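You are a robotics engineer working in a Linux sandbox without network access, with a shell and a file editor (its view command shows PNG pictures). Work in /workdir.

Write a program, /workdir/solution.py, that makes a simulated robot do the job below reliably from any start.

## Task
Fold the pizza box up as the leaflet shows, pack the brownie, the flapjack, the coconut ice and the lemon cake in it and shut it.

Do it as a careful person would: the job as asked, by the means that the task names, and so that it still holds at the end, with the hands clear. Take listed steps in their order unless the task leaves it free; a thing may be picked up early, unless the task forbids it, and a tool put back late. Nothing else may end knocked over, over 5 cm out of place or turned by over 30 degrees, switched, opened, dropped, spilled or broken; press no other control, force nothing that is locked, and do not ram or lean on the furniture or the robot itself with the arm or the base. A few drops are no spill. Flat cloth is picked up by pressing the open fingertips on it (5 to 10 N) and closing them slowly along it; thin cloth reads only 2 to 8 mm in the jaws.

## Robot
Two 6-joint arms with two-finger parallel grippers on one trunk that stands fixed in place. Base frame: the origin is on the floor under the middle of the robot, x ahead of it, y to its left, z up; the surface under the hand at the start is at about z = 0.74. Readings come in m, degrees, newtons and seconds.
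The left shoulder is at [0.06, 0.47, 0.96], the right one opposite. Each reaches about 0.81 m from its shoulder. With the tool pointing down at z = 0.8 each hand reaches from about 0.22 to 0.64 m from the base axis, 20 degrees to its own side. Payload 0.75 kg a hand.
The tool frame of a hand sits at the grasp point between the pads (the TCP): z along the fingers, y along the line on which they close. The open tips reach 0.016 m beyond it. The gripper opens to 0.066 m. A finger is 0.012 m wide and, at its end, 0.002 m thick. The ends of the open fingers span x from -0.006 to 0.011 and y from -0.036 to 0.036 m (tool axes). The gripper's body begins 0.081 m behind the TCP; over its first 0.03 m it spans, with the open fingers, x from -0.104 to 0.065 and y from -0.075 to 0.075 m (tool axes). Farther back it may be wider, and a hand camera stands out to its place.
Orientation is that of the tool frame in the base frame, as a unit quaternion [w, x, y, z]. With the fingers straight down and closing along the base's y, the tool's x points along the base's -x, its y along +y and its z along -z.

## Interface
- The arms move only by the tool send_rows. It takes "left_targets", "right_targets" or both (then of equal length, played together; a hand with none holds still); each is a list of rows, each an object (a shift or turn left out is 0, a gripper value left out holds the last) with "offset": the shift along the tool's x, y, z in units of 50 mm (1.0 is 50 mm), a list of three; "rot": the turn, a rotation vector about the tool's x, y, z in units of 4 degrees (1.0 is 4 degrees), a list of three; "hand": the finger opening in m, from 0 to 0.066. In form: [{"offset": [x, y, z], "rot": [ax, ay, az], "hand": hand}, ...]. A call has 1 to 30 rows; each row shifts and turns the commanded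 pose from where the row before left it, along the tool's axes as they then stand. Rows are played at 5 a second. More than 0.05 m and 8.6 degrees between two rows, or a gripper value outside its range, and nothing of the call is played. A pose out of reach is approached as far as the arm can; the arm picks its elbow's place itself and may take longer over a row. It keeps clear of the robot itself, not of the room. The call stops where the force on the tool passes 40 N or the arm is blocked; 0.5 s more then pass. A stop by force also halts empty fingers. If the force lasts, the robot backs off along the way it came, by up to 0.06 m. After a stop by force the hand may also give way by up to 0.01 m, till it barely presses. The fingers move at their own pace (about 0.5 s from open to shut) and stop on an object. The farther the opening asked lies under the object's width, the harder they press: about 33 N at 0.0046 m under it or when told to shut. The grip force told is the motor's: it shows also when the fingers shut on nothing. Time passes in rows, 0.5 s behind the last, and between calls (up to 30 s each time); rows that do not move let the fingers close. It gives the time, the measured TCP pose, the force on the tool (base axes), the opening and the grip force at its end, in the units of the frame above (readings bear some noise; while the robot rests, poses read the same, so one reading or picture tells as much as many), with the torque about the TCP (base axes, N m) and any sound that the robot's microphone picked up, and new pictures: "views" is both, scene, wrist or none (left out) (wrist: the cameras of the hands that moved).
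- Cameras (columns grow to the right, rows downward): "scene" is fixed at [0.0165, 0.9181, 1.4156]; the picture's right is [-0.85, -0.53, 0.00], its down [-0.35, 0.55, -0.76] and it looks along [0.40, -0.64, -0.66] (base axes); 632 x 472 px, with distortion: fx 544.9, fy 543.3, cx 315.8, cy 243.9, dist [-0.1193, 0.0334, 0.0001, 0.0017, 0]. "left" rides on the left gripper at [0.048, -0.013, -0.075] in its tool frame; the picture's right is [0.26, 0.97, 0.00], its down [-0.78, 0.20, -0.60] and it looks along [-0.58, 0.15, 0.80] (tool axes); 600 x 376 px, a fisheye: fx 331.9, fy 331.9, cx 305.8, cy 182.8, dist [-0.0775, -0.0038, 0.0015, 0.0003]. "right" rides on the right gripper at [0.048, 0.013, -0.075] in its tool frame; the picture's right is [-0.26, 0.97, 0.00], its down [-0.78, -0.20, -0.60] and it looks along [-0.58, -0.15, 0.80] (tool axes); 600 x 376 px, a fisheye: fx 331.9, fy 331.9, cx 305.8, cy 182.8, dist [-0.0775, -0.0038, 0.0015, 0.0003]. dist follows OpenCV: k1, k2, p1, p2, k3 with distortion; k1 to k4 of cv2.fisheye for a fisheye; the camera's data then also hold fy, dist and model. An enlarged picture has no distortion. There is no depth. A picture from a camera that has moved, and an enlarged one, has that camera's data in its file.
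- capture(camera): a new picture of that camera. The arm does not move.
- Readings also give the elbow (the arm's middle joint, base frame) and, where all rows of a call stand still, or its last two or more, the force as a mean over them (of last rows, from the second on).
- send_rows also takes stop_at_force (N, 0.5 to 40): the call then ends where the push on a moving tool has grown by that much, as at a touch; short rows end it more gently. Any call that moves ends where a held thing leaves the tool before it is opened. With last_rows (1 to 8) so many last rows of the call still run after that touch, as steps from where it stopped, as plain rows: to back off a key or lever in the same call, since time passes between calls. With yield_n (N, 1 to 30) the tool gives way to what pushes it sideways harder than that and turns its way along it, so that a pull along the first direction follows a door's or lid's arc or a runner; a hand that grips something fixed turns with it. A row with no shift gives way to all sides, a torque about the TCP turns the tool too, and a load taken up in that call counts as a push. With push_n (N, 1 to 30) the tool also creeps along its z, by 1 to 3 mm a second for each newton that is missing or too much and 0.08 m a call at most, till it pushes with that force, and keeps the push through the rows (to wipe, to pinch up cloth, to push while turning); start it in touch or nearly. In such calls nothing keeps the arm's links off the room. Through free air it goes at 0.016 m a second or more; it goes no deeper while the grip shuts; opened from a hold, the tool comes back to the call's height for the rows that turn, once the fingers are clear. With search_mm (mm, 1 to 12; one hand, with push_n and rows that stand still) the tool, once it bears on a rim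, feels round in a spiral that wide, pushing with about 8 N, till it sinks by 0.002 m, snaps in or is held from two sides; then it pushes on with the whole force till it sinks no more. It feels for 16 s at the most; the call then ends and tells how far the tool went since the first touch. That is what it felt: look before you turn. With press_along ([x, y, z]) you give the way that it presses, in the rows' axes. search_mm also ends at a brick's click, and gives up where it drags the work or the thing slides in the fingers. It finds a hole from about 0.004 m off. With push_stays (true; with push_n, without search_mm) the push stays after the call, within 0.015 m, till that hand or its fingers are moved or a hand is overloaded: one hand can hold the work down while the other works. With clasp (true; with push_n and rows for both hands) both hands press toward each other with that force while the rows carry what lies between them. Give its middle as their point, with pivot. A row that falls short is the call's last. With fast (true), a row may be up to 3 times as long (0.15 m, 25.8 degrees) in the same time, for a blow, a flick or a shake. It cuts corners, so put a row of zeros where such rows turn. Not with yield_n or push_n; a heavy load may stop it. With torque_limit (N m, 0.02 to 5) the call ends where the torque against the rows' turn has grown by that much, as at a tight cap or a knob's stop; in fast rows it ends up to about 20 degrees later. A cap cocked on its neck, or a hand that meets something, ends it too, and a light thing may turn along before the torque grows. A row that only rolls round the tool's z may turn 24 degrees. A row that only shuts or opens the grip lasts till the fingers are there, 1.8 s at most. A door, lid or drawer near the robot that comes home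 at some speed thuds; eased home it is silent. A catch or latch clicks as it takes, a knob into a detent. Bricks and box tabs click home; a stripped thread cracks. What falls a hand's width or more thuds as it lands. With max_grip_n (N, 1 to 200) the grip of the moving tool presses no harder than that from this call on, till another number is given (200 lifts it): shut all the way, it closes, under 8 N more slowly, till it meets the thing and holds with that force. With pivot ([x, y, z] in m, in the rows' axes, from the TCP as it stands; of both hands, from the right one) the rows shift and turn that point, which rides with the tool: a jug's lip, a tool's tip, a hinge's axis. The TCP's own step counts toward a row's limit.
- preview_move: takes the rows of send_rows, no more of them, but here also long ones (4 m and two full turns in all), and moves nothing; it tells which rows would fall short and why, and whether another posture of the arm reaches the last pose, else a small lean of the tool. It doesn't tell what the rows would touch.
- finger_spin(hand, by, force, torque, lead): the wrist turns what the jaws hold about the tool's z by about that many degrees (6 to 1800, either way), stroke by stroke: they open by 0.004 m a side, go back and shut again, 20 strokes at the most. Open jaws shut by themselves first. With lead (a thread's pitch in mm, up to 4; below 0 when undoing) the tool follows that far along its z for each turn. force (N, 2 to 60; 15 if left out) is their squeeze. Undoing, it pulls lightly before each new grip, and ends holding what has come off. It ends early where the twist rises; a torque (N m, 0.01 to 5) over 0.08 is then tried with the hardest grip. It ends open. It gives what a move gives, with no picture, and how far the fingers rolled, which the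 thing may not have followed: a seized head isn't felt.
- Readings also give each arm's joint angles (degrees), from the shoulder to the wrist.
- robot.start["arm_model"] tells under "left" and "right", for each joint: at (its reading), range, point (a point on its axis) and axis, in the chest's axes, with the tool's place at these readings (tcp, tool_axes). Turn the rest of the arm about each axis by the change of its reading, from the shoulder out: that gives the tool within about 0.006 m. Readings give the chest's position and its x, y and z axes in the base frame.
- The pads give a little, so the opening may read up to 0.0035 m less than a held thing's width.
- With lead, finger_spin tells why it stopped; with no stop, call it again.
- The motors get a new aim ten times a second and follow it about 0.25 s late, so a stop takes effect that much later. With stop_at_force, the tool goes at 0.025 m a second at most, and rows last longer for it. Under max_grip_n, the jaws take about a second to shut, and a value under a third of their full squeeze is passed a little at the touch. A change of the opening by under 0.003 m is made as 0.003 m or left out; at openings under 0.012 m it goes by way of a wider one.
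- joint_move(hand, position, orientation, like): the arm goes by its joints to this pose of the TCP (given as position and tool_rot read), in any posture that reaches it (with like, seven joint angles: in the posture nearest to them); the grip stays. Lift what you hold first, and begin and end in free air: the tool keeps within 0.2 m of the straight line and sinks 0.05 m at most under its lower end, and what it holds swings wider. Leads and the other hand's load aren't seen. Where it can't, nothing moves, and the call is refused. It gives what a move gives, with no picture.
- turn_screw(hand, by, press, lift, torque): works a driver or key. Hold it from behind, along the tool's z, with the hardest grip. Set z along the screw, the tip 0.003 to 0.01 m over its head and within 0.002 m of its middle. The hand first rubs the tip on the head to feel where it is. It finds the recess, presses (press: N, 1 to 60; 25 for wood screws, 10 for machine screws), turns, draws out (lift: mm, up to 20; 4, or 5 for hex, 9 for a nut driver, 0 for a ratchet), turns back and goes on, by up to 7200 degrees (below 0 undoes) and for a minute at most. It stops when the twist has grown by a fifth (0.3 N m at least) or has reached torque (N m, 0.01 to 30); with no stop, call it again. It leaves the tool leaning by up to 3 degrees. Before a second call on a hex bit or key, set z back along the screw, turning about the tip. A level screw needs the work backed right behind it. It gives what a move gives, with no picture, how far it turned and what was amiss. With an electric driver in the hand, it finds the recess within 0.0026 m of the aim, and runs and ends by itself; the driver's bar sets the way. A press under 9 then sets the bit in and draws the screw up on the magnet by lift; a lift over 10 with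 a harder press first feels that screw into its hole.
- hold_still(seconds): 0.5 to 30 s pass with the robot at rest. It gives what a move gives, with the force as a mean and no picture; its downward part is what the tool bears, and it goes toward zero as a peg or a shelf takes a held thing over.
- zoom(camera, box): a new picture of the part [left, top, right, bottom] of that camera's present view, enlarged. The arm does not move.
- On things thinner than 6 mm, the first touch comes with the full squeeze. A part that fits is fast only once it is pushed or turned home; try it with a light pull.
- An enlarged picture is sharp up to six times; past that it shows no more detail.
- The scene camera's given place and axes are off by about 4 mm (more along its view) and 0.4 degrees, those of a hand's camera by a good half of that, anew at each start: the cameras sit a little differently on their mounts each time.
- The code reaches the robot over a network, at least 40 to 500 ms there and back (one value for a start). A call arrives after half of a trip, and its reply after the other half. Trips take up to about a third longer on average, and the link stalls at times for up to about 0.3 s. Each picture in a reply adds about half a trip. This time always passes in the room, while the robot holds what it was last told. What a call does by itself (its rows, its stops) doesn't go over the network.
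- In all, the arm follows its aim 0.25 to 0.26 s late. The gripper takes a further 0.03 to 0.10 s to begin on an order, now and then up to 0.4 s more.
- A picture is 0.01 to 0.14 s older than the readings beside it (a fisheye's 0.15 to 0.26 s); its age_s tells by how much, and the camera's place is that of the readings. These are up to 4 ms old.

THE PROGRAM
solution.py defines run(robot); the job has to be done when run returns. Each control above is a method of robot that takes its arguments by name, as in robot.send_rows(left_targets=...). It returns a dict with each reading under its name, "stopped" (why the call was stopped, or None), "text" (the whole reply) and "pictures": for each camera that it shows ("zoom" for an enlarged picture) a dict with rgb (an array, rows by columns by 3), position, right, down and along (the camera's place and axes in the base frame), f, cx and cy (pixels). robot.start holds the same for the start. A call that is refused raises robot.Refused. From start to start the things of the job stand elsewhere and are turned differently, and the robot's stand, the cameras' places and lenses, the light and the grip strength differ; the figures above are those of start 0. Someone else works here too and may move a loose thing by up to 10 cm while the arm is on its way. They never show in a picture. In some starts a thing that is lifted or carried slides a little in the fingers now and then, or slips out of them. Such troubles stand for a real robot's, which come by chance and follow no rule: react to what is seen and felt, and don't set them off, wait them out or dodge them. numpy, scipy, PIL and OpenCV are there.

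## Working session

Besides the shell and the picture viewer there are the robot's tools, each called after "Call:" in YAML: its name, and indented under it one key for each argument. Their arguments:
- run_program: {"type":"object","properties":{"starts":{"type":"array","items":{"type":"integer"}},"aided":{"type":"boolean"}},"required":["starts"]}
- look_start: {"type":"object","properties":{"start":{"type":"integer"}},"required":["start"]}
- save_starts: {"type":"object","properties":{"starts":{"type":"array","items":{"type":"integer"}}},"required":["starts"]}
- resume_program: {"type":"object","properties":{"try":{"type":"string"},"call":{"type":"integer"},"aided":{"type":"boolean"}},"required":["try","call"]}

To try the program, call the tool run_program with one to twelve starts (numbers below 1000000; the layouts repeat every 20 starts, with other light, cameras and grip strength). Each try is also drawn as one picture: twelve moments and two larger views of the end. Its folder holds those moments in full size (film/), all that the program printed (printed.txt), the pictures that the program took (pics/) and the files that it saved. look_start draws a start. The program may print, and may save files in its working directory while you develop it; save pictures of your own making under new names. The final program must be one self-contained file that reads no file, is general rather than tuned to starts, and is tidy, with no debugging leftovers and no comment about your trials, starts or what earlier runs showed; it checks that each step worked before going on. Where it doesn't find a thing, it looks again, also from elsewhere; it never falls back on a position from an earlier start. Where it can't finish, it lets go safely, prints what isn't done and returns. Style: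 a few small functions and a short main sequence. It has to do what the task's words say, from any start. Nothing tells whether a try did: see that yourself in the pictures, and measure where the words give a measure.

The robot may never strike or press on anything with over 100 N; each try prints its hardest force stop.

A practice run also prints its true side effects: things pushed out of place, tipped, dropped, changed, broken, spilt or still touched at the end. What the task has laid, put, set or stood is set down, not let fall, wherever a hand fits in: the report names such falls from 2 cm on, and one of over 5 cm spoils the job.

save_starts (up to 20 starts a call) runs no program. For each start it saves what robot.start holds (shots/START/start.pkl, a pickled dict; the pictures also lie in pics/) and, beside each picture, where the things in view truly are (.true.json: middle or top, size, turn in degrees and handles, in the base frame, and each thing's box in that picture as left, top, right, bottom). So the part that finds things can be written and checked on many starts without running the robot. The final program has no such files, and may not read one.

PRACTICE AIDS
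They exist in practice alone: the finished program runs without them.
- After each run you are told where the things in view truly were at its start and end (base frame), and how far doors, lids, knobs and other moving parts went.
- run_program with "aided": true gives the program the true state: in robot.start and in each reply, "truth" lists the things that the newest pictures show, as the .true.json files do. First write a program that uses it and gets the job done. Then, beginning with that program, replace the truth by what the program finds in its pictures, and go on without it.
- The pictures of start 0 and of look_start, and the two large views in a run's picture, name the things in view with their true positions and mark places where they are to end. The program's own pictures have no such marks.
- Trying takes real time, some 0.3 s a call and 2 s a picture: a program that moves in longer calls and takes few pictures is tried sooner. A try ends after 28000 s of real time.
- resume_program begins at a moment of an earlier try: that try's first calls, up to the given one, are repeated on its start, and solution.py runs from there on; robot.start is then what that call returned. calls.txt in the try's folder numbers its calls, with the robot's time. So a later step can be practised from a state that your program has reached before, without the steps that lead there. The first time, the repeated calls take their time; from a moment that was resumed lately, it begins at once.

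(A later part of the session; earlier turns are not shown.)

```bash
cd /workdir && cat dev/arm.py dev/see.py
```

```text
"""Fold the pizza box, pack the four cakes and shut it.

Lengths are in mm and angles in degrees. The world frame is the base frame with z = 0 on the table.
The box frame has its origin in the middle of the box's floor, v toward the lid and u across.
"""
import re
from contextlib import suppress
from itertools import cycle

import cv2
import numpy as np
from scipy import ndimage
from scipy.optimize import least_squares
from scipy.spatial.transform import Rotation

X, Y, Z = np.eye(3)
TABLE = 740.0
DOWN = np.diag([-1.0, 1.0, -1.0])
OPEN = 66.0


class Trouble(Exception):
    """A step that cannot be done."""


class Stopped(Trouble):
    """A move that was cut short."""


def rot(axis, degrees=1.0):
    return Rotation.from_rotvec(np.multiply.outer(degrees, axis), degrees=True).as_matrix()


def rotvec(R):
    return Rotation.from_matrix(R).as_rotvec(degrees=True)


def sin(degrees):
    return np.sin(np.radians(degrees))


def cos(degrees):
    return np.cos(np.radians(degrees))


def atan(y, x):
    return np.degrees(np.arctan2(y, x))


def norm(v):
    return np.linalg.norm(v, axis=-1)


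def vec(*values):
    return np.array(values, float)


# ------------------------------------------------------------------ arms
UPPER, FORE, WRIST, REACH = np.hypot(60, 300), 300.0, 199.7, 600.0
TIP = vec(2.5, 0, 16)
FLANGE = np.array([[0, 0, 1], [0, 1, 0], [-1, 0, 0.0]])
LIMITS = np.array([[-175, 175], [-102, 68], [24, 176], [-172, 172], [8, 124], [-172, 172.0]])
NEUTRAL = vec(0, 0, 90, 0, 60, 0)
STIFFNESS = vec(68, 280, 215, 74, 130, 22)
SAG = vec(0, 2.3, 2.0, 5, 4, 0)


def tool(yaw, lean=0, toward=0):
    """Fingers down, turned by `yaw`, with the wrist leaning toward the compass direction `toward`."""
    return rot(vec(-sin(toward), cos(toward), 0), lean) @ rot(Z, yaw) @ DOWN


def shoulder(side):
    return vec(60, 470 * side, 960 - TABLE)


def kinematics(side, q):
    """The point between the fingertips, the tool's axes, and each joint's axis and place."""
    p, R, joints = shoulder(side), np.eye(3), []
    links = (0 * X, vec(60, 0, 300), 0 * X, FORE * X, 0 * X, WRIST * X + FLANGE @ TIP)
    for axis, angle, link in zip((-side * Z, Y, Y, -side * X, Y, -side * X), q - vec(0, 0, 90, 0, 0, 0), links):
        joints.append((R @ axis, p))
        R = R @ rot(axis, angle)
        p = p + R @ link
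    return p, R @ FLANGE, np.array(joints)


def wrist(side, p, R):
    """The wrist's place, from the shoulder."""
    return p - R @ (TIP + WRIST * Z) - shoulder(side)


def posture(side, p, R, near=NEUTRAL):
    """The joint angles that put the fingertips at p with axes R, with the wrist's rolls nearest to `near`."""
    w = wrist(side, p, R)
    d = np.clip(norm(w), 10, UPPER + FORE - 1e-3)
    heading, rise = atan(w[..., 1], w[..., 0]), atan(w[..., 2], norm(w[..., :2]))
    a = np.degrees(np.arccos((UPPER ** 2 + d ** 2 - FORE ** 2) / (2 * UPPER * d)))
    b = np.degrees(np.arccos((FORE ** 2 + d ** 2 - UPPER ** 2) / (2 * FORE * d)))
    M = (rot(Y, rise - b) @ rot(Z, -heading) @ R @ FLANGE.T).T
    q = np.stack([-side * heading, 90 - rise - a - atan(60, 300), a + b + atan(60, 300), -side * atan(M[0, 1], -M[0, 2]),
                  atan(np.hypot(M[0, 1], M[0, 2]), M[0, 0]), -side * atan(M[1, 0], M[2, 0])], -1)
    return near + (q - near + 180) % 360 - 180


def slack(q):
    """Degrees left to the nearest joint limit or to a straight wrist."""
    return np.minimum(q - LIMITS[:, 0], LIMITS[:, 1] - q).min(-1)


def above(side, p, R, height):
    """The point over p at `height` or more, drawn toward the shoulder as far as the arm's reach requires."""
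    p = vec(*p[:2], max(height, p[2]))
    x, y, z = wrist(side, p, R)
    return p - vec(x, y, 0) * max(0, 1 - np.sqrt(REACH ** 2 - z ** 2) / np.hypot(x, y))


def hull(gap):
    """The outermost points of a hand, from its fingertips' middle in tool axes."""
    half = [(x * (6 + 0.34 * z), gap / 2 + 2 + 0.38 * z, -z) for z in (25, 48, 66) for x in (1, -1)]
    half += [(16, 75, -88), (-20, 75, -88), (16, 75, -114), (-20, 75, -114),
             (63, 28, -86), (63, 28, -110), (-110, 22, -105), (-114, 22, -150), (0, 35, -216)]
    return np.array(half + [(x, -y, z) for x, y, z in half])


def push(force, lever=0 * X):
    """The load of a force (N) that the hand is to exert at `lever` from the fingertips' middle."""
    return np.r_[force, np.cross(lever, force) / 1000]


FREE = push(0 * X)


class Hand:
    """One arm, commanded in true poses: joint offsets, sag, friction and softness are allowed for.

    A waypoint is (fingertips' middle, tool axes, opening, load), with the load as `push` gives it."""

    def __init__(self, robot, name):
        self.robot, self.name, self.side = robot, name, 1 if name == 'left' else -1
        self.offsets, self.mount_error, self.gains = np.zeros(6), np.zeros(6), np.ones(3)
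        self.opening, self.parked, self.height, self.other = OPEN, False, 110, None
        self.read(robot.start)
        picture, (p, R, _) = robot.start['pictures'][name], kinematics(self.side, self.q)
        axes = np.transpose([picture['right'], picture['down'], picture['along']])
        self.mount = (R.T @ (1000 * np.array(picture['position']) - TABLE * Z - p),
                      R.T @ Rotation.from_matrix(axes).as_matrix())
        self.sync()

    def read(self, reply):
        get = lambda key: np.array(reply[f'{self.name}_{key}'])
        R = Rotation.from_quat(get('tool_rot'), scalar_first=True).as_matrix()
        self.q = posture(self.side, 1000 * get('position') - TABLE * Z + R @ TIP, R, np.delete(get('joint angles'), 2))
        self.reply, self.force, self.moment = reply, get('ft_force'), get('moment')
        self.gap, self.squeeze = 1000 * get('opening'), get('gripper_force')

    def sync(self):
        """Command the pose that the arm is in, so that the rows have a known pose to count from."""
        self.aim, self.target, self.load, self.lead, self.trim = self.q, self.q, FREE, np.zeros(6), np.zeros(6)
        self.sent = self.q + self.give(self.q, FREE)[0]
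        p, R, _ = kinematics(self.side, self.sent)
        try:
            self.read(self.robot.joint_move(
                hand=self.name, position=list((p - R @ TIP + TABLE * Z) / 1000), like=list(np.insert(self.sent, 2, 0)),
                orientation=list(Rotation.from_matrix(R).as_quat(scalar_first=True))))
            self.synced = True
        except self.robot.Refused:
            self.sent, self.synced = self.q, False

    def give(self, q, load):
        """How far each joint must be commanded past q to bear the arm and the load, and the play of its friction."""
        p, R, joints = kinematics(self.side, q)
        tip, mass = (np.cross(joints[:, 0], point - joints[:, 1]) / 1000 for point in (p, p - 116 * R[:, 2]))
        bend = np.degrees(np.c_[tip, joints[:, 0]] @ load / STIFFNESS)
        return SAG * mass[:, 2] + bend, vec(0.23, 1.58 * abs(mass[1, 2]), 0.45, 0.17, 0.13, 0.3)

    def pose(self):
        return kinematics(self.side, self.q + self.offsets)[:2]

    def goal(self):
        return kinematics(self.side, self.aim + self.offsets)[:2]

    def camera(self, q, offsets, mount_error):
        p, R, _ = kinematics(self.side, q + offsets)
        return p + R @ (self.mount[0] + mount_error[:3]), R @ rot(mount_error[3:]) @ self.mount[1]

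    def rows(self, q, opening, load):
        """One row to the joint angles q, or two where one would be too long."""
        give, play = self.give(q, load)
        self.lead = np.clip(self.lead + 7 * (q + self.trim - self.target), -play, play)
        self.target = q + self.trim
        p0, R0, _ = kinematics(self.side, self.sent)
        self.aim, self.load, self.sent = q, load, q + give + self.trim + self.lead
        p1, R1, _ = kinematics(self.side, self.sent)
        shift, turn = R0.T @ (p1 - R1 @ TIP - p0 + R0 @ TIP), rotvec(R0.T @ R1)
        n = int(max(norm(shift) / 49, norm(turn) / 8.5)) + 1
        grip = {} if opening is None else {'hand': float(np.clip(opening, 0, OPEN)) / 1000}
        self.opening = self.opening if opening is None else opening
        return [{'offset': list(shift @ rot(turn, i / n) / 50 / n), 'rot': list(turn / 4 / n), **grip} for i in range(n)]

    def steps(self, waypoints, step):
        """Joint angles, opening and load for each row along straight lines through the waypoints."""
        q, p0, R0, g0, f0 = self.aim + self.offsets, *self.goal(), self.opening, self.load
        for p, R, g, f in waypoints:
            r, t = rotvec(R @ R0.T), 0
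            dt = full = 1 / np.ceil(max(norm(p - p0) / step, norm(r) / 7.6, norm(f - f0) / 3.5, 0.1))
            while t < 1 - 1e-6:
                s = min(1, t + dt)
                then = posture(self.side, p0 + s * (p - p0), rot(r, s) @ R0, q)
                if slack(then - self.offsets) < min(0, slack(q - self.offsets) - 0.5):
                    raise Stopped(f'the {self.name} arm cannot reach far enough')
                if abs(then - q).max() > 16:
                    dt /= 2
                    continue
                q, t, dt = then, s, min(full, 2 * dt)
                yield q - self.offsets, None if g is None else g0 + s * (g - g0), f0 + s * (f - f0)
            p0, R0, g0, f0 = p, R, g0 if g is None else g, f

    def play(self, steps, **options):
        """Play the steps, going on after a slip in the fingers; tells whether there was none."""
        steps, self.parked = list(steps), False
        rows = [(i, row) for i, step in enumerate(steps) for row in self.rows(*step)]
        for first in range(0, len(rows), 30):
            owners, targets = zip(*rows[first:first + 30])
            reply = self.robot.send_rows(**{self.name + '_targets': list(targets)}, **options)
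            self.read(reply)
            if reply['stopped'] or 'out of reach' in reply['text']:
                self.sync()
                if f'{self.other.name} hand' in (reply['stopped'] or ''):
                    self.other.read(reply)
                    self.other.sync()
                slip = re.search(r'(?:row (\d+).*)?held thing left', reply['stopped'] or '')
                if not slip:
                    raise Stopped(f'the {self.name} arm was held up')
                self.play(steps[owners[int(slip[1] or 0) - 1]:], **options)
                return False
        if norm(self.load[:3]) > 12 and norm(self.force) < 4:
            self.sync()
            raise Stopped(f'the {self.name} hand presses on nothing')
        return True

    def move(self, *waypoints, step=35, **options):
        return self.play(self.steps(waypoints, step), **options)

    def go(self, p, R=None, opening=None, load=FREE, **options):
        return self.move((p, self.goal()[1] if R is None else R, opening, load), **options)

    def grip(self, opening, newtons):
        return self.play([(self.aim, opening, self.load)], max_grip_n=newtons)

    def travel(self, p, R, opening=None, height=None):
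        """Go up, swing across above the work by the joints, and go down to p."""
        (here, attitude), height = self.goal(), height or self.height
        rises = [(above(self.side, here, attitude, z), attitude, None, FREE) for z in (min(110, height), height) if here[2] < z - 5]
        steps = list(self.steps(rises, 40))
        start = (steps[-1][0] if steps else self.aim) + self.offsets
        end = posture(self.side, above(self.side, p, R, height), R)
        if slack(end - self.offsets) < 0:
            raise Stopped(f'the {self.name} arm cannot reach far enough')
        way = [kinematics(self.side, q) for q in np.linspace(start, end, 11)]
        pace = max(max(norm(a[0] - b[0]) / 42, norm(rotvec(a[1].T @ b[1])) / 7.8) for a, b in zip(way, way[1:]))
        for q in np.linspace(start, end, int(max(10 * pace, abs(end - start).max() / 16)) + 2)[1:]:
            point, axes, _ = kinematics(self.side, q)
            steps.append((posture(self.side, above(self.side, point, axes, height), axes, q) - self.offsets, opening, FREE))
        self.trim = np.zeros(6)
        self.play(steps)
        if not self.synced or norm(self.pose()[0] - self.goal()[0]) > 12:
            self.sync()
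            self.play(steps[-1:])
        if p[2] < height:
            self.go(p, R)

    def park(self):
        if not self.parked:
            self.travel(vec(280, 410 * self.side, 240 + 30 * self.side), tool(0), OPEN, max(140, self.height, self.goal()[0][2]))
            self.parked = True

    def retreat(self):
        """Ease the grip, and draw back and up out of whatever the hand was doing."""
        p, R = self.pose()
        if p[2] < 110:
            with suppress(Stopped):
                self.go(p, R)
                self.grip(min(OPEN, self.gap + 28), 200)
            with suppress(Stopped):
                self.move(*[(above(self.side, p - 15 * R[:, 2], R, z), R, None, FREE) for z in (0, 125)])

    def settle(self, tolerance=2):
        """Correct what is left between the hand and its goal."""
        for _ in range(3):
            (p, _), (goal, R) = self.pose(), self.goal()
            if norm(goal - p) < tolerance:
                return
            self.trim = self.trim + posture(self.side, goal + 0.7 * (goal - p), R, self.aim) - self.offsets - self.aim
            self.play([(self.aim, None, self.load)])

    def look(self):
        self.play([(self.aim, None, self.load)])
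        return View(self.robot.capture(camera=self.name)['pictures'][self.name], self)


# ------------------------------------------------------------------ the box as hinged panels
def mirrored(half):
    return half + [(-u, v) for u, v in half[::-1]]


def make_panels():
    """name: (parent, middle of its crease, direction from the crease outward, outline), all as laid flat."""
    panels = {
        'floor': (None, (0, 0), 0, mirrored([(86.5, -91.6), (86.5, 91.6)])),
        'front': ('floor', (0, -91.6), -90, mirrored([(88.5, -142.6), (88.5, -91.6)])),
        'top': ('front', (0, -142.6), -90, mirrored([(84.5, -149.3), (84.5, -142.6)])),
        'inner': ('top', (0, -149.3), -90, mirrored([(31, -198), (32, -201), (64, -201), (65, -198), (82, -198),
                                                     (84.5, -149.3)])),
        'back': ('floor', (0, 91.6), 90, mirrored([(87, 91.6), (87, 143)])),
        'lid': ('back', (0, 143), 90, mirrored([(81.6, 143), (81.6, 316)])),
        'flap': ('lid', (0, 316), 90, mirrored([(78, 316), (66.5, 358.5)]))}
    wing = [(81.6, 150), (91, 151.5), (99, 156), (108, 166), (117, 179), (126, 196), (126, 293), (81.6, 309.5)]
    ear = [(90, 88.3), (136.5, 88.3), (136.5, 127), (126, 147.5), (90, 147.5)]
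    for name, s in (('near', -1), ('far', 1)):
        outline = [(86.5 * s, -88.3), (138 * s, -88.3), (138 * s, 88.3), (86.5 * s, 88.3)]
        panels[f'{name} side'] = ('floor', (86.5 * s, 0), 90 - 90 * s, outline)
        panels[f'{name} wing'] = ('lid', (81.6 * s, 245), 90 - 90 * s, [(u * s, v) for u, v in wing])
        for end, e in (('front', -1), ('back', 1)):
            panels[f'{name} {end} ear'] = (f'{name} side', (113 * s, 88.3 * e), 90 * e, [(u * s, v * e) for u, v in ear])
    return panels


def edge_points(outline):
    """Points along an outline in the card's middle plane, with their outward normals."""
    corners = np.c_[outline, np.full(len(outline), 1.5)]
    sense = np.sign(cv2.contourArea(np.float32(outline), True))
    found = [(a + (b - a) * s / norm(b - a), sense * np.cross(b - a, Z) / norm(b - a))
             for a, b in zip(corners, np.roll(corners, -1, 0)) for s in np.arange(3, norm(b - a) - 2, 4)]
    return np.array(found).transpose(1, 0, 2)


PANELS = make_panels()
NAMES = list(PANELS)
EDGES = [edge_points(outline) for *_, outline in PANELS.values()]
EDGE_OWNER = np.concatenate([np.full(edge.shape[1], i) for i, edge in enumerate(EDGES)])
EDGE_POINT, EDGE_NORMAL = np.concatenate(EDGES, 1)


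class Box:
    """Where the box lies (x, y, yaw) and how far each of its creases is folded.

    `doubts` tells how unsure some of the folds are, `outcomes` what else the last step may have led to,
    and `finished` holds the folds that are to change no more."""

    def __init__(self, place, folds=None):
        self.place, self.folds = np.array(place, float), dict(folds or dict.fromkeys(NAMES, 0.0))
        self.doubts, self.outcomes, self.finished = {}, [], {}

    def bent(self, folds):
        return Box(self.place, {**self.folds, **folds})

    def guesses(self):
        return [self.bent(folds) for folds in ({}, *self.outcomes)]

    def expect(self, name, fold, doubt):
        self.folds[name], self.doubts[name] = fold, doubt

    def finish(self, folds):
        self.finished.update(folds)
        self.folds.update(folds)

    def axes(self):
        return rot(Z, self.place[2])

    def at(self, u, v, z=0):
        return vec(*self.place[:2], 0) + self.axes() @ vec(u, v, z)

    def frames(self):
        """For each panel, the turn and shift that take it from the flat blank into the world."""
        frames = {None: (self.axes(), self.at(0, 0))}
        for name, (parent, crease, outward, _) in PANELS.items():
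            (R, t), pivot = frames[parent], vec(*crease, 1.5)
            fold = rot(vec(sin(outward), -cos(outward), 0), self.folds[name])
            frames[name] = R @ fold, t + R @ (pivot - fold @ pivot)
        return [np.array([frames[name][k] for name in NAMES]) for k in (0, 1)]

    def point(self, name, u, v, z=1.5):
        """Where the point (u, v, z) of the flat blank now is, on the named panel."""
        R, t = (part[NAMES.index(name)] for part in self.frames())
        return R @ vec(u, v, z) + t

    def top(self):
        return max(guess.edges(Z)[0][:, 2].max() for guess in self.guesses())

    def edges(self, eye, which=slice(None)):
        """Edge points as they show from `eye`, their outward normals and the directions they run in."""
        R, t = (part[EDGE_OWNER[which]] for part in self.frames())
        p, out = np.einsum('nij,nj->ni', R, EDGE_POINT[which]) + t, np.einsum('nij,nj->ni', R, EDGE_NORMAL[which])
        face = R[:, :, 2] * np.sign(np.sum(R[:, :, 2] * (eye - p), 1))[:, None]
        return p + 1.5 * face * (np.sum(out * (eye - p), 1) < 0)[:, None], out, np.cross(face, out)

    def covers(self, eye, points):
        """Whether the rays from `eye` through the points meet the box."""
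        hit = np.zeros(len(points), bool)
        for (*_, outline), R, t in zip(PANELS.values(), *self.frames()):
            o, d = (eye - t) @ R, (points - eye) @ R
            s = (1.5 - o[2]) / (d[:, 2] + 1e-9)
            corners = cv2.convexHull(np.float32(outline))[:, 0]
            a, b = np.roll(corners, -1, 0) - corners, (o + s[:, None] * d)[:, None, :2] - corners
            hit |= (s > 0) & np.all(a[:, 0] * b[..., 1] > a[:, 1] * b[..., 0], 1)
        return hit

    def outline(self, eye):
        """The edge points on the box's silhouette from `eye`, and unit steps from them away from the box."""
        p, out, along = self.edges(eye)
        away = np.cross(along, p - eye)
        away *= (np.sign(np.sum(away * out, 1)) / norm(away))[:, None]
        inside, outside, farther = self.covers(eye, np.concatenate([p + s * away for s in (-3.5, 1.2, 7)])).reshape(3, -1)
        which = np.flatnonzero(inside & ~outside & ~farther)
        which = which[np.unique(np.round(90 * (p[which] - eye) / norm(p[which] - eye)[:, None]), True, axis=0)[1]]
        return which, p[which], away[which]


# ------------------------------------------------------------------ seeing the box
TABLE_COLOUR = vec(122, 149, 168)


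class View:
    """A hand camera's picture. `kind` is 1 on card, -1 on the table and 0 elsewhere."""

    def __init__(self, picture, hand):
        self.picture, self.hand, self.q = picture, hand, hand.q.copy()
        self.develop()

    def develop(self):
        """Apply the hand's calibration as it now stands."""
        self.eye, self.axes = self.hand.camera(self.q, self.hand.offsets, self.hand.mount_error)
        raw, smooth = self.picture['rgb'], lambda image: cv2.GaussianBlur(np.float32(image), (0, 0), 0.7)
        burnt = raw > 251
        self.rgb = smooth(raw * np.where(burnt.sum(2, keepdims=True) > 1, 1, self.hand.gains))
        self.contrast = self.rgb[..., 0] + 20 * smooth(burnt[..., 0]) - self.rgb[..., 2]
        self.warmth = self.contrast / (self.rgb.sum(2) + 60)
        self.kind = np.float32(self.warmth > 0.08) - np.float32(self.warmth < -0.04)

    def balance(self):
        """Take the camera's colour cast from the table, if the picture shows enough of it."""
        table = self.rgb[(self.kind < 0) & (self.rgb[..., 1] > 70)]
        if len(table) > 25000:
            gains = self.hand.gains * TABLE_COLOUR / np.median(table, 0)
            self.hand.gains = gains / gains.mean()
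            self.develop()
        return self

    def project(self, points, nudge=np.zeros(6)):
        """Pixels of world points; `nudge` shifts and turns the camera about the hand's fingertips."""
        pivot = self.eye + self.axes @ vec(0, 30, 100)
        d = ((points - pivot - nudge[:3]) @ rot(nudge[3:]) + pivot - self.eye) @ self.axes
        r, c = norm(d[..., :2]) + 1e-9, self.picture
        t = np.minimum(np.arctan2(r, d[..., 2]), 1.5)
        t = t * np.polyval([*c['dist'][3::-1], 1], t * t) / r
        return d[..., :2] * t[..., None] * (c['f'], c['fy']) + (c['cx'], c['cy'])

    def sample(self, image, pixels, order=1):
        return ndimage.map_coordinates(image, [pixels[..., 1], pixels[..., 0]], order=order)

    def agreement(self, box):
        """How many points of the box's silhouette have card just inside and table just outside, and how many have not."""
        _, p, away = box.outline(self.eye)
        blur = norm(p - self.eye)[:, None] / 160
        deep, inside, outside, beyond = (self.sample(self.kind, self.project(p + (s + np.sign(s) * blur) * away), 0)
                                         for s in (-3, -1.5, 1.5, 3))
        return np.sum((inside > 0) & (outside < 0)), np.sum((deep < 0) & (inside < 0) | (outside > 0) & (beyond > 0))

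    def score(self, box):
        return np.subtract(*self.agreement(box))

    def search(self, box, reach, spin):
        """The box at the best of a grid of places around its own."""
        _, p, away = box.outline(self.eye)
        steps = np.arange(-reach, reach + 1, 10.0)
        shifts = np.stack(np.meshgrid(steps, steps, [0]), -1).reshape(-1, 1, 3)
        centre, best = box.at(0, 0), (-np.inf, 0)
        for turn in np.arange(-spin, spin + 1, 3.0):
            inside, outside = (self.sample(self.kind, self.project(
                (p[::4] + s * away[::4] - centre) @ rot(Z, turn).T + centre + shifts), 0) for s in (-9, 9))
            scores = np.sum((inside > 0) & (outside < 0), 1) - 0.5 * np.sum((inside < 0) | (outside > 0), 1)
            if scores.max() > best[0]:
                best = scores.max(), vec(*shifts[scores.argmax(), 0, :2], turn)
        return Box(box.place + best[1], box.folds)

    def edge_offsets(self, pixels, normals, reach):
        """Distances along the normals to the nearest change from card to table (NaN where there is none)."""
        steps = np.arange(-reach - 3, reach + 3.1, 0.5)
        line = pixels[:, None] + steps[:, None] * normals[:, None]
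        contrast, kind = self.sample(self.contrast, line), self.sample(self.kind, line, 0)
        slope = contrast[:, 4:-8] - contrast[:, 8:-4]
        strength = np.where((kind[:, :-12] > 0) & (kind[:, 12:] < 0), slope, 0) * (1 - 0.3 * abs(steps[6:-6]) / reach)
        rows, best = np.arange(len(pixels)), np.clip(strength.argmax(1), 1, slope.shape[1] - 2)
        before, at, after = (slope[rows, best + k] for k in (-1, 0, 1))
        fine = np.clip(0.5 * (before - after) / np.minimum(before - 2 * at + after, -1e-3), -1, 1)
        return np.where(strength[rows, best] > 10, steps[6:-6][best] + 0.5 * fine, np.nan)

    def fit(self, box, place_sd, camera_sd, fold_sd):
        """Fit the box's place, its folds and the camera to the silhouette.

        Returns the fitted box, the camera's nudge, the covariance and the number of edge points that agree."""
        names = list(fold_sd)
        sd = np.r_[np.repeat(place_sd, (2, 1)), np.repeat(camera_sd, 3), [fold_sd[name] for name in names]]
        x = np.zeros(len(sd))
        model = lambda x: Box(box.place + x[:3], {**box.folds, **{n: box.folds[n] + d for n, d in zip(names, x[9:])}})
        for reach in (30, 20, 12, 7, 4, 3):
            which, p, away = model(x).outline(self.eye)
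            pixels = self.project(p, x[3:9])
            normals = self.project(p + away, x[3:9]) - pixels
            normals /= norm(normals)[:, None] + 1e-9
            offsets = self.edge_offsets(pixels, normals, reach)
            which, pixels, normals, offsets = (a[np.isfinite(offsets)] for a in (which, pixels, normals, offsets))
            J = np.transpose([np.sum((self.project(model(y).edges(self.eye, which)[0], y[3:9]) - pixels) * normals, 1)
                              for y in x + 1e-4 * np.eye(len(x))]) / 1e-4
            step, scale = np.zeros(len(x)), max(0.6, reach / 6)
            for _ in range(10):
                weight = 0.3 / (scale ** 2 + (offsets - J @ step) ** 2)
                information = J.T @ (J * weight[:, None]) + np.diag(sd ** -2.0)
                step = np.linalg.solve(information, J.T @ (weight * offsets) - x / sd ** 2)
            x = x + step
        return model(x), x[3:9], np.linalg.inv(information), np.sum(abs(offsets - J @ step) < 1.2)

    def refold(self, box, name, doubt):
        """The box with one fold at the angle, near its own, that matches the picture best."""
        trials = [(box.bent({name: box.folds[name] + change}), change)
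                  for change in np.arange(-3 * doubt, 3 * doubt + 1, 4) if box.folds[name] + change > -20]
        return max(trials, key=lambda trial: self.score(trial[0]) - (trial[1] / doubt) ** 2)[0]

    def match(self, guess, doubts):
        """The box near `guess` that fits the picture best, and how unsure its folds then are."""
        seen = self.fit(guess, (8, 3), (0.5, 0.15), {})[0]
        for name in (name for name, doubt in doubts.items() if doubt > 8):
            seen = self.refold(seen, name, doubts[name])
        seen, _, covariance, _ = self.fit(seen, (8, 3), (0.5, 0.15), doubts)
        return seen, dict(zip(doubts, np.sqrt(np.diag(covariance)[9:])))

    def follow(self, box, reach=60, spin=12):
        """Bring the box's place and folds up to date, if the picture shows it well; tells whether it does."""
        guesses = [(guess, 5) for guess in box.guesses()]
        found = [self.search(guess, reach, spin) for guess, _ in guesses]
        guesses += [(guess, 0) for guess in found if norm((guess.place - box.place) * (1, 1, 3)) > 11]
        for least_doubt, tolerance in ((2, 0.12), (9, 0.3)):
            doubts = {name: max(least_doubt, box.doubts.get(name, 0)) for name in NAMES if box.folds[name] > 5 or name in box.doubts}
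            fits = [(*self.match(guess, doubts), favour) for guess, favour in guesses]
            seen, doubts, _ = max(fits, key=lambda fit: self.score(fit[0]) + fit[2])
            agreeing, against = self.agreement(seen)
            if agreeing >= 30 and against <= tolerance * agreeing:
                box.place, box.folds, box.outcomes = seen.place, {**seen.folds, **box.finished}, []
                box.doubts = {name: max(3.5, doubts[name]) for name in box.doubts}
                return True
        return False
```

```bash
cd /workdir && cat dev/cake.py dev/cal.py dev/room.py
```

```text
# ------------------------------------------------------------------ seeing the cakes
CAKE, THICK, SLAB = 48, 22, 8
# name: least and greatest hue, least chroma, least red, and how far down from its top the cake has that colour
COLOURS = {'brownie': (10, 48, 0.17, 45, THICK), 'flapjack': (52, 78, 0.47, 80, THICK),
           'coconut ice': (-55, 10, 0.1, 80, THICK / 2), 'lemon cake': (69, 115, 0.12, 90, THICK)}


def cake_evidence(view, name):
    """1 where the picture has the cake's colour, -1 where it has another, 0 where it is dark or burnt out."""
    red, green, blue = np.moveaxis(np.log(view.rgb + 8), 2, 0)
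    hue, chroma = atan(green - blue, red - green), np.hypot(green - blue, red - green)
    low, high, least_chroma, least_red, _ = COLOURS[name]
    darkest, burnt = view.picture['rgb'].min(2), view.picture['rgb'][..., 1] > 251
    coloured = (low < hue) & (hue < high) & (chroma > least_chroma * (1 - 0.6 * burnt)) & (view.rgb[..., 0] > least_red)
    return np.where(coloured & (darkest < 248), 1.0, -1.0 * (view.rgb[..., 1] > 90) * (darkest < 215))


def find_cake(views, name, middle, reach, base=SLAB):
    """The best square of the cake's colour within reach of `middle`: (x, y, height of its middle, yaw), and its match."""
    cell = 1 + (reach > 100)
    steps = np.arange(-reach - 40, reach + 40.1, cell)
    grid = np.stack(np.meshgrid(middle[0] + steps, middle[1] + steps, [base + THICK], indexing='ij'), -1)[:, :, 0]
    some, both, count = 0, 0, 0.2
    for view in views:
        evidence, weight = cake_evidence(view, name), (view.eye[2] / norm(grid - view.eye)) ** 4
        top, foot = (view.sample(evidence, view.project(grid - depth * Z)) for depth in (0, COLOURS[name][-1]))
        some, both = some + weight * (top + foot) / 2, both + weight * np.clip(top, 0, 1) * np.clip(foot, 0, 1)
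        count = count + weight * (abs(top) + abs(foot) > 0)
    patch, best = np.mgrid[-40:41:cell, -40:41:cell, :1][..., 0].T.swapaxes(0, 1), (-np.inf,)
    mean_over = lambda mask, image: cv2.filter2D(image / count, -1, mask / mask.sum(), borderType=cv2.BORDER_CONSTANT)
    too_far = norm(grid[..., :2] - middle[:2]) > reach
    for yaw in np.arange(0, 90, 1.5 * cell):
        out = abs(patch @ rot(Z, yaw)).max(2) - CAKE / 2
        inside, around = np.clip(0.5 - out / cell, 0, 1), np.clip(0.5 - (out - 5) / cell, 0, 1)
        match = mean_over(inside, some) - mean_over(around - inside, both) - too_far
        best = max(best, (match.max(), *grid.reshape(-1, 3)[match.argmax(), :2], base + THICK / 2, yaw))
    return vec(*best[1:]), best[0]


def find_cakes(views):
    """The four cakes, sought round the one that shows best, and how well they match on average."""
    surest = max((find_cake(views, name, (430, -150), 260) for name in list(COLOURS)[:3]), key=lambda found: found[1])[0]
    found = {name: find_cake(views, name, surest, 150) for name in COLOURS}
    return {name: cake for name, (cake, _) in found.items()}, np.mean([match for _, match in found.values()])


# ------------------------------------------------------------------ calibration
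# Viewpoints: x and y from the box's middle, z, then yaw, lean and the direction of the lean.
SURVEY = {'left': [(-100, 110, 170, 0, 0, 0), (-40, 220, 130, -90, 0, 0), (-10, 320, 150, -120, 20, 90),
                   (-50, 100, 120, -90, 35, 0), (20, 100, 120, -90, 35, 180), (-50, 0, 130, 0, 30, 90),
                   (-50, 40, 130, 90, 10, 90), (-50, 200, 140, 90, 30, 90), (-80, 260, 140, 0, 25, -90)],
          'right': [(-80, -250, 200, 60, 10, -110), (-40, -260, 130, 90, 0, 0), (-80, -170, 130, 0, 30, -90),
                    (-50, -150, 130, -90, 40, -110), (0, -220, 150, 130, 20, 180), (-120, -220, 140, 45, 20, 0)]}
LEAFLET_SLOPE = 0.36


def look_from(hand, box, p, R):
    """Look from p or near it: within reach, and no farther out than the blank shows the table to be clear."""
    points = p + hull(OPEN) @ R.T
    p[0] = max(240, p[0] - max(0, np.max(points[:, 0] - LEAFLET_SLOPE * points[:, 2]) - max(450, box.place[0] + 100)))
    spots = np.linspace(p, vec(min(p[0], 330), 380 * hand.side, p[2]), 20)
    hand.travel(spots[np.minimum(slack(posture(hand.side, spots, R)), 6).argmax()], R, OPEN)
    return hand.look().balance()


def sighting(view, box):
    """The camera's pose in the box frame, measured in one picture of the flat blank, with its covariance."""
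    _, nudge, covariance, support = view.fit(box, (0.01, 0.01), (20, 5), {})
    pivot, R = view.eye + view.axes @ vec(0, 30, 100) + nudge[:3], rot(nudge[3:]) @ view.axes
    noise = covariance[3:9, 3:9] + np.diag(np.repeat([0.9, 0.2], 3) ** 2)
    B = box.axes()
    return view, (pivot - box.at(0, 0)) @ B, B.T @ R, np.linalg.inv(np.linalg.cholesky(noise)), support


def adjust(hands, box, sightings):
    """Find the joint offsets, camera mounts and box place that explain the sightings; returns their misfits."""
    def misfits(x):
        B, errors = rot(Z, x[2]), []
        for view, pivot, R, whiten, _ in sightings:
            eye, axes = view.hand.camera(view.q, *x[3:].reshape(2, 2, 6)[hands.index(view.hand)])
            shift = B @ pivot + vec(*x[:2], 0) - eye - axes @ vec(0, 30, 100)
            errors.append(whiten @ np.r_[shift, rotvec(B @ R @ axes.T)])
        return np.reshape(errors, (-1, 6))

    sd = np.tile(np.repeat([2.5, 2.5, 0.3], (6, 3, 3)), 2)
    x = np.r_[box.place, np.ravel([(hand.offsets, hand.mount_error) for hand in hands])]
    x = least_squares(lambda x: np.r_[misfits(x).ravel(), x[3:] / sd], x, loss='soft_l1', f_scale=2, ftol=1e-4).x
    box.place = x[:3]
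    for hand, (offsets, mount_error) in zip(hands, x[3:].reshape(2, 2, 6)):
        hand.offsets, hand.mount_error = offsets, mount_error
    return norm(misfits(x))


def calibrate(hands):
    """Find the flat blank and use it as a target for both arms and their cameras; returns it and the pictures."""
    for y in (240, 140, 340):
        for hand in hands:
            hand.offsets, hand.mount_error = np.zeros(6), np.zeros(6)
        hands[0].travel(vec(270, y, 260), tool(0), OPEN)
        views, sightings, misfits = [hands[0].look().balance()], [], vec()
        box = views[0].search(Box((350, 200, 0)), 200, 45)
        for hand in hands:
            for x, y, z, *attitude in SURVEY[hand.name]:
                with suppress(Stopped):
                    views.append(look_from(hand, box, box.at(0, 0) + (x, y, z), tool(*attitude)))
                    best = max((sighting(views[-1], seen) for seen in (box, views[-1].search(box, 50, 9))), key=lambda s: s[-1])
                    sightings += [best] * int(best[-1] > 40)
                    misfits = adjust(hands, box, sightings)
            hand.park()
        if np.sum(misfits < 6) >= 13:
            return box, views
    raise Trouble('the flat box is not to be seen clearly')


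# ------------------------------------------------------------------ finding room
CELL = 5.0
XS, YS = np.arange(60, 860, CELL), np.arange(-520, 920, CELL)
CELLS = np.stack(np.meshgrid(XS, YS, [0.0], indexing='ij'), -1)[:, :, 0]
PLACES = np.mgrid[240:481:10, 20:441:14, -32:33:8].reshape(3, -1).T.astype(float)
HANDY_PLACE = vec(370, 160, 0)
ENOUGH, AMPLE = 7, 20


class Table:
    """Where the slab lies, where the table's near edge is, and how far back it is clear at each y."""

    def __init__(self, views, box, cakes):
        bare = box.covers(box.at(0, 0, 1e5), CELLS.reshape(-1, 3)).reshape(CELLS.shape[:2])
        for view in views:
            bare |= (view.sample(view.warmth, view.project(CELLS), 0) < -0.055) & (norm(CELLS - view.eye) < 3 * view.eye[2])
        bare = ndimage.binary_closing(bare, iterations=2)
        slab = ~bare & (np.min([norm(CELLS[..., :2] - cake[:2]) for cake in cakes], 0) < 90)
        run = np.zeros(bare.shape)
        for i in range(len(XS)):
            run[i] = (run[i - 1] + CELL) * (bare[i] | slab[i])
        rows = run.max(0) > 200
        ends = XS[run.argmax(0)]
        self.near = np.percentile((ends - run.max(0))[rows], 30) + CELL
        self.far = ndimage.minimum_filter1d(np.interp(YS, YS[rows], ends[rows]), 5)
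        self.slab = CELL * (ndimage.distance_transform_edt(~slab) - ndimage.distance_transform_edt(slab)) - 8

    def off_slab(self, points):
        cells = np.array([points[..., 0] - XS[0], points[..., 1] - YS[0]]) / CELL
        return ndimage.map_coordinates(self.slab, cells[..., None], order=1, mode='nearest')[..., 0]

    def clearance(self, points):
        """How far the points are from the leaflet and the other things at the back, and from the slab."""
        x, y, z = np.moveaxis(points, -1, 0)
        return np.minimum(np.interp(y, YS, self.far) + LEAFLET_SLOPE * z - x, np.maximum(self.off_slab(points), z - 30))


def off_platform(points):
    """How far the points are from the platform that the arms stand on."""
    return np.maximum(points[..., 0] - 178, np.maximum(points[..., 2] - 100, 20 - points[..., 2]))


class Bench:
    """The two hands, the box, the cakes and the table, as far as they are known."""

    def __init__(self, robot):
        self.robot, self.left, self.right = robot, Hand(robot, 'left'), Hand(robot, 'right')
        self.left.other, self.right.other = self.right, self.left
        self.box = self.cakes = self.table = None
        self.stops = 0

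    def moved(self, points, places):
        """Where the points would be if they went with the box to each of the places."""
        turns = rot(Z, places[:, 2] - self.box.place[2])
        return (points - self.box.at(0, 0)) @ turns.transpose(0, 2, 1) + (places * (1, 1, 0))[:, None]

    def box_room(self, places):
        points = self.moved(self.box.edges(Z)[0][::3], places)
        corners = self.moved(np.array([self.box.at(-86.5, v) for v in (-90, 90)]), places)
        return np.minimum(np.minimum(self.table.clearance(points), off_platform(points) + 10).min(1),
                          corners[..., 0].min(1) - self.table.near) + 5

    def hand_room(self, hand, way, places):
        """The least room that the hand has along the way, in mm, with a degree of a joint's range as 1.5 mm."""
        q, room, turns = NEUTRAL, np.inf, rot(Z, places[:, 2] - self.box.place[2])
        for p, R, gap, load in [(vec(*way[0][0][:2], max(110, way[0][0][2])), *way[0][1:3], FREE), *way]:
            shape = np.r_[[0 * X, Y * gap / 2, -Y * gap / 2], hull(gap)]
            points, joints = self.moved(p + shape @ R.T, places), posture(hand.side, p, R)
            q = posture(hand.side, points[:, 0], turns @ R, q)
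            true, read = (kinematics(hand.side, joints + k * (hand.give(joints, load)[0] - hand.offsets)) for k in (0, 1))
            drift = read[0] - true[0] + shape @ (read[1] - true[1]).T
            room = np.minimum(room, np.min([
                1.5 * slack(q - hand.offsets), REACH + 3 - norm(wrist(hand.side, points[:, 0], turns @ R)),
                self.table.clearance(points[:, 3:]).min(1),
                off_platform(points[:, 3:] + drift[3:]).min(1), off_platform(points[:, 3:]).min(1) + 4,
                points[:, :3, 0].min(1) - self.table.near + 100 * (p[2] > 12)], 0))
        return room

    def rooms(self, options, places):
        """The room for each option, a list of (hand, way), at each place; the earlier options are preferred."""
        return np.array([np.minimum(AMPLE, np.min([self.hand_room(*part, places) for part in option], 0)) - 0.5 * i
                         for i, option in enumerate(options.values())])

    def room(self, options):
        return self.rooms(options, self.box.place[None]).max()

    def choose(self, options):
        return list(options)[self.rooms(options, self.box.place[None]).argmax()]

    def look_over(self, u, v, turn=-90):
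        """Look at the box from above the point (u, v), or at the same part of it from as near as the left hand can go."""
        self.right.park()
        self.left.height = max(110, self.box.top() + 35)
        p, yaw = self.box.at(u, v, max(125, self.left.height)), self.box.place[2] + turn
        target = p + 70 * vec(cos(yaw), sin(yaw), 0)
        poses = [(spot, tool(atan(*(target - spot)[1::-1]) + swerve), OPEN, FREE)
                 for spot in np.linspace(p, vec(310, 280, p[2] + 40), 7) for swerve in (0, 30, -30)]
        self.left.travel(*poses[self.choose({i: [(self.left, [pose])] for i, pose in enumerate(poses)})][:3])
        return self.left.look().follow(self.box)

    def inspect(self, u, v, turn=-90):
        """See how the box lies; if it is not where it was, search for it from higher up."""
        for du, dv, y, yaw in ((0, 0, 0, 0), (-40, 40, 100, -90), (40, 70, -60, 40), (0, -50, 160, -30)):
            if self.look_over(u + du, v + dv, turn):
                return
            self.left.travel(vec(290, max(160, self.box.place[1] + 70 + y), max(240, self.left.height)), tool(yaw), OPEN)
            self.left.look().follow(self.box, 130, 45)
        raise Trouble('the box is not to be seen clearly')

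    def handles(self):
        """The ways to take the box by a standing side, which may lean in as long as its ears are straight."""
        box = self.box
        return {(name, turn, lean): [(self.left, [(box.bent({name: box.folds[name] + lean}).point(name, u, 0),
                                                   tool(box.place[2] + turn, lean, box.place[2] + 90 + 90 * np.sign(u)), 34, FREE)])]
                for lean in (0, 20) for name, u in (('near side', -115), ('far side', 115)) for turn in (-90, 90)
                if box.folds[name] > 50 and not (lean and box.folds[f'{name[:-5]} back ear'] > 20)}

    def carry(self, way, place):
        """Slide the box to a new place by the side that `way` leads to."""
        hand, box, (p, R, opening, _) = self.left, self.box, way[0]
        hand.travel(p + 50 * Z, R, opening)
        hand.go(p, R)
        hand.grip(0, 28)
        places = np.linspace(box.place, place, 5)[1:]
        hand.move(*[(point[0], rot(Z, yaw - box.place[2]) @ R, None, FREE)
                    for point, yaw in zip(self.moved(p[None], places), places[:, 2])], step=20)
        box.place = place.copy()
        hand.grip(22, 200)
        hand.go(hand.goal()[0] + 50 * Z)

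    def arrange(self, options):
        """Slide the box to a better place if none of the options has room where it is; tells whether it was moved."""
        room = lambda places: np.minimum(self.rooms(options, places).max(0), self.box_room(places))
        here, handles = self.box.place[None], self.handles()
        if room(here)[0] >= ENOUGH - 4 + 5 * self.stops or not handles:
            return False
        path = np.linspace(here, PLACES, 13)[1:]
        clear = np.min([self.box_room(places) for places in path], 0) > min(ENOUGH, self.box_room(here)[0] - 3)
        reach = np.minimum(self.rooms(handles, here), np.min([self.rooms(handles, places) for places in path[2::3]], 0))
        worth = np.where(clear & (reach.max(0) > 0), room(PLACES), -np.inf)
        best = np.argmax(worth - 0.025 * norm((PLACES - HANDY_PLACE) * (1, 1, 4)))
        if worth[best] < room(here)[0] + 4:
            return False
        handle = list(handles)[reach[:, best].argmax()]
        self.carry(handles[handle][0][1], PLACES[best])
        if self.box.folds[handle[0]] < 80:
            self.box.expect(handle[0], self.box.folds[handle[0]] + 4, 4)
        return True

    def prepare(self, options, *viewpoint):
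        """Bring the box to where one of options() has room, and return the key of the option to use."""
        for _ in range(3):
            if not self.arrange(options()):
                break
            self.inspect(*viewpoint)
        return self.choose(options())

    def withdraw(self):
        """Let go with both hands and park them, whichever can go first."""
        self.right.retreat()
        self.left.retreat()
        for hand in (self.right, self.left, self.right):
            with suppress(Stopped):
                hand.park()

    def persist(self, what, done, step, tries):
        """Repeat a step till done() sees that it has worked; after a stop the hands draw back first."""
        self.stops = 0
        for tries_left in range(tries, -1, -1):
            try:
                if done():
                    self.box.doubts.clear()
                    return
                if tries_left:
                    step()
            except Stopped:
                self.stops += 1
                self.withdraw()
        raise Trouble(what)
```

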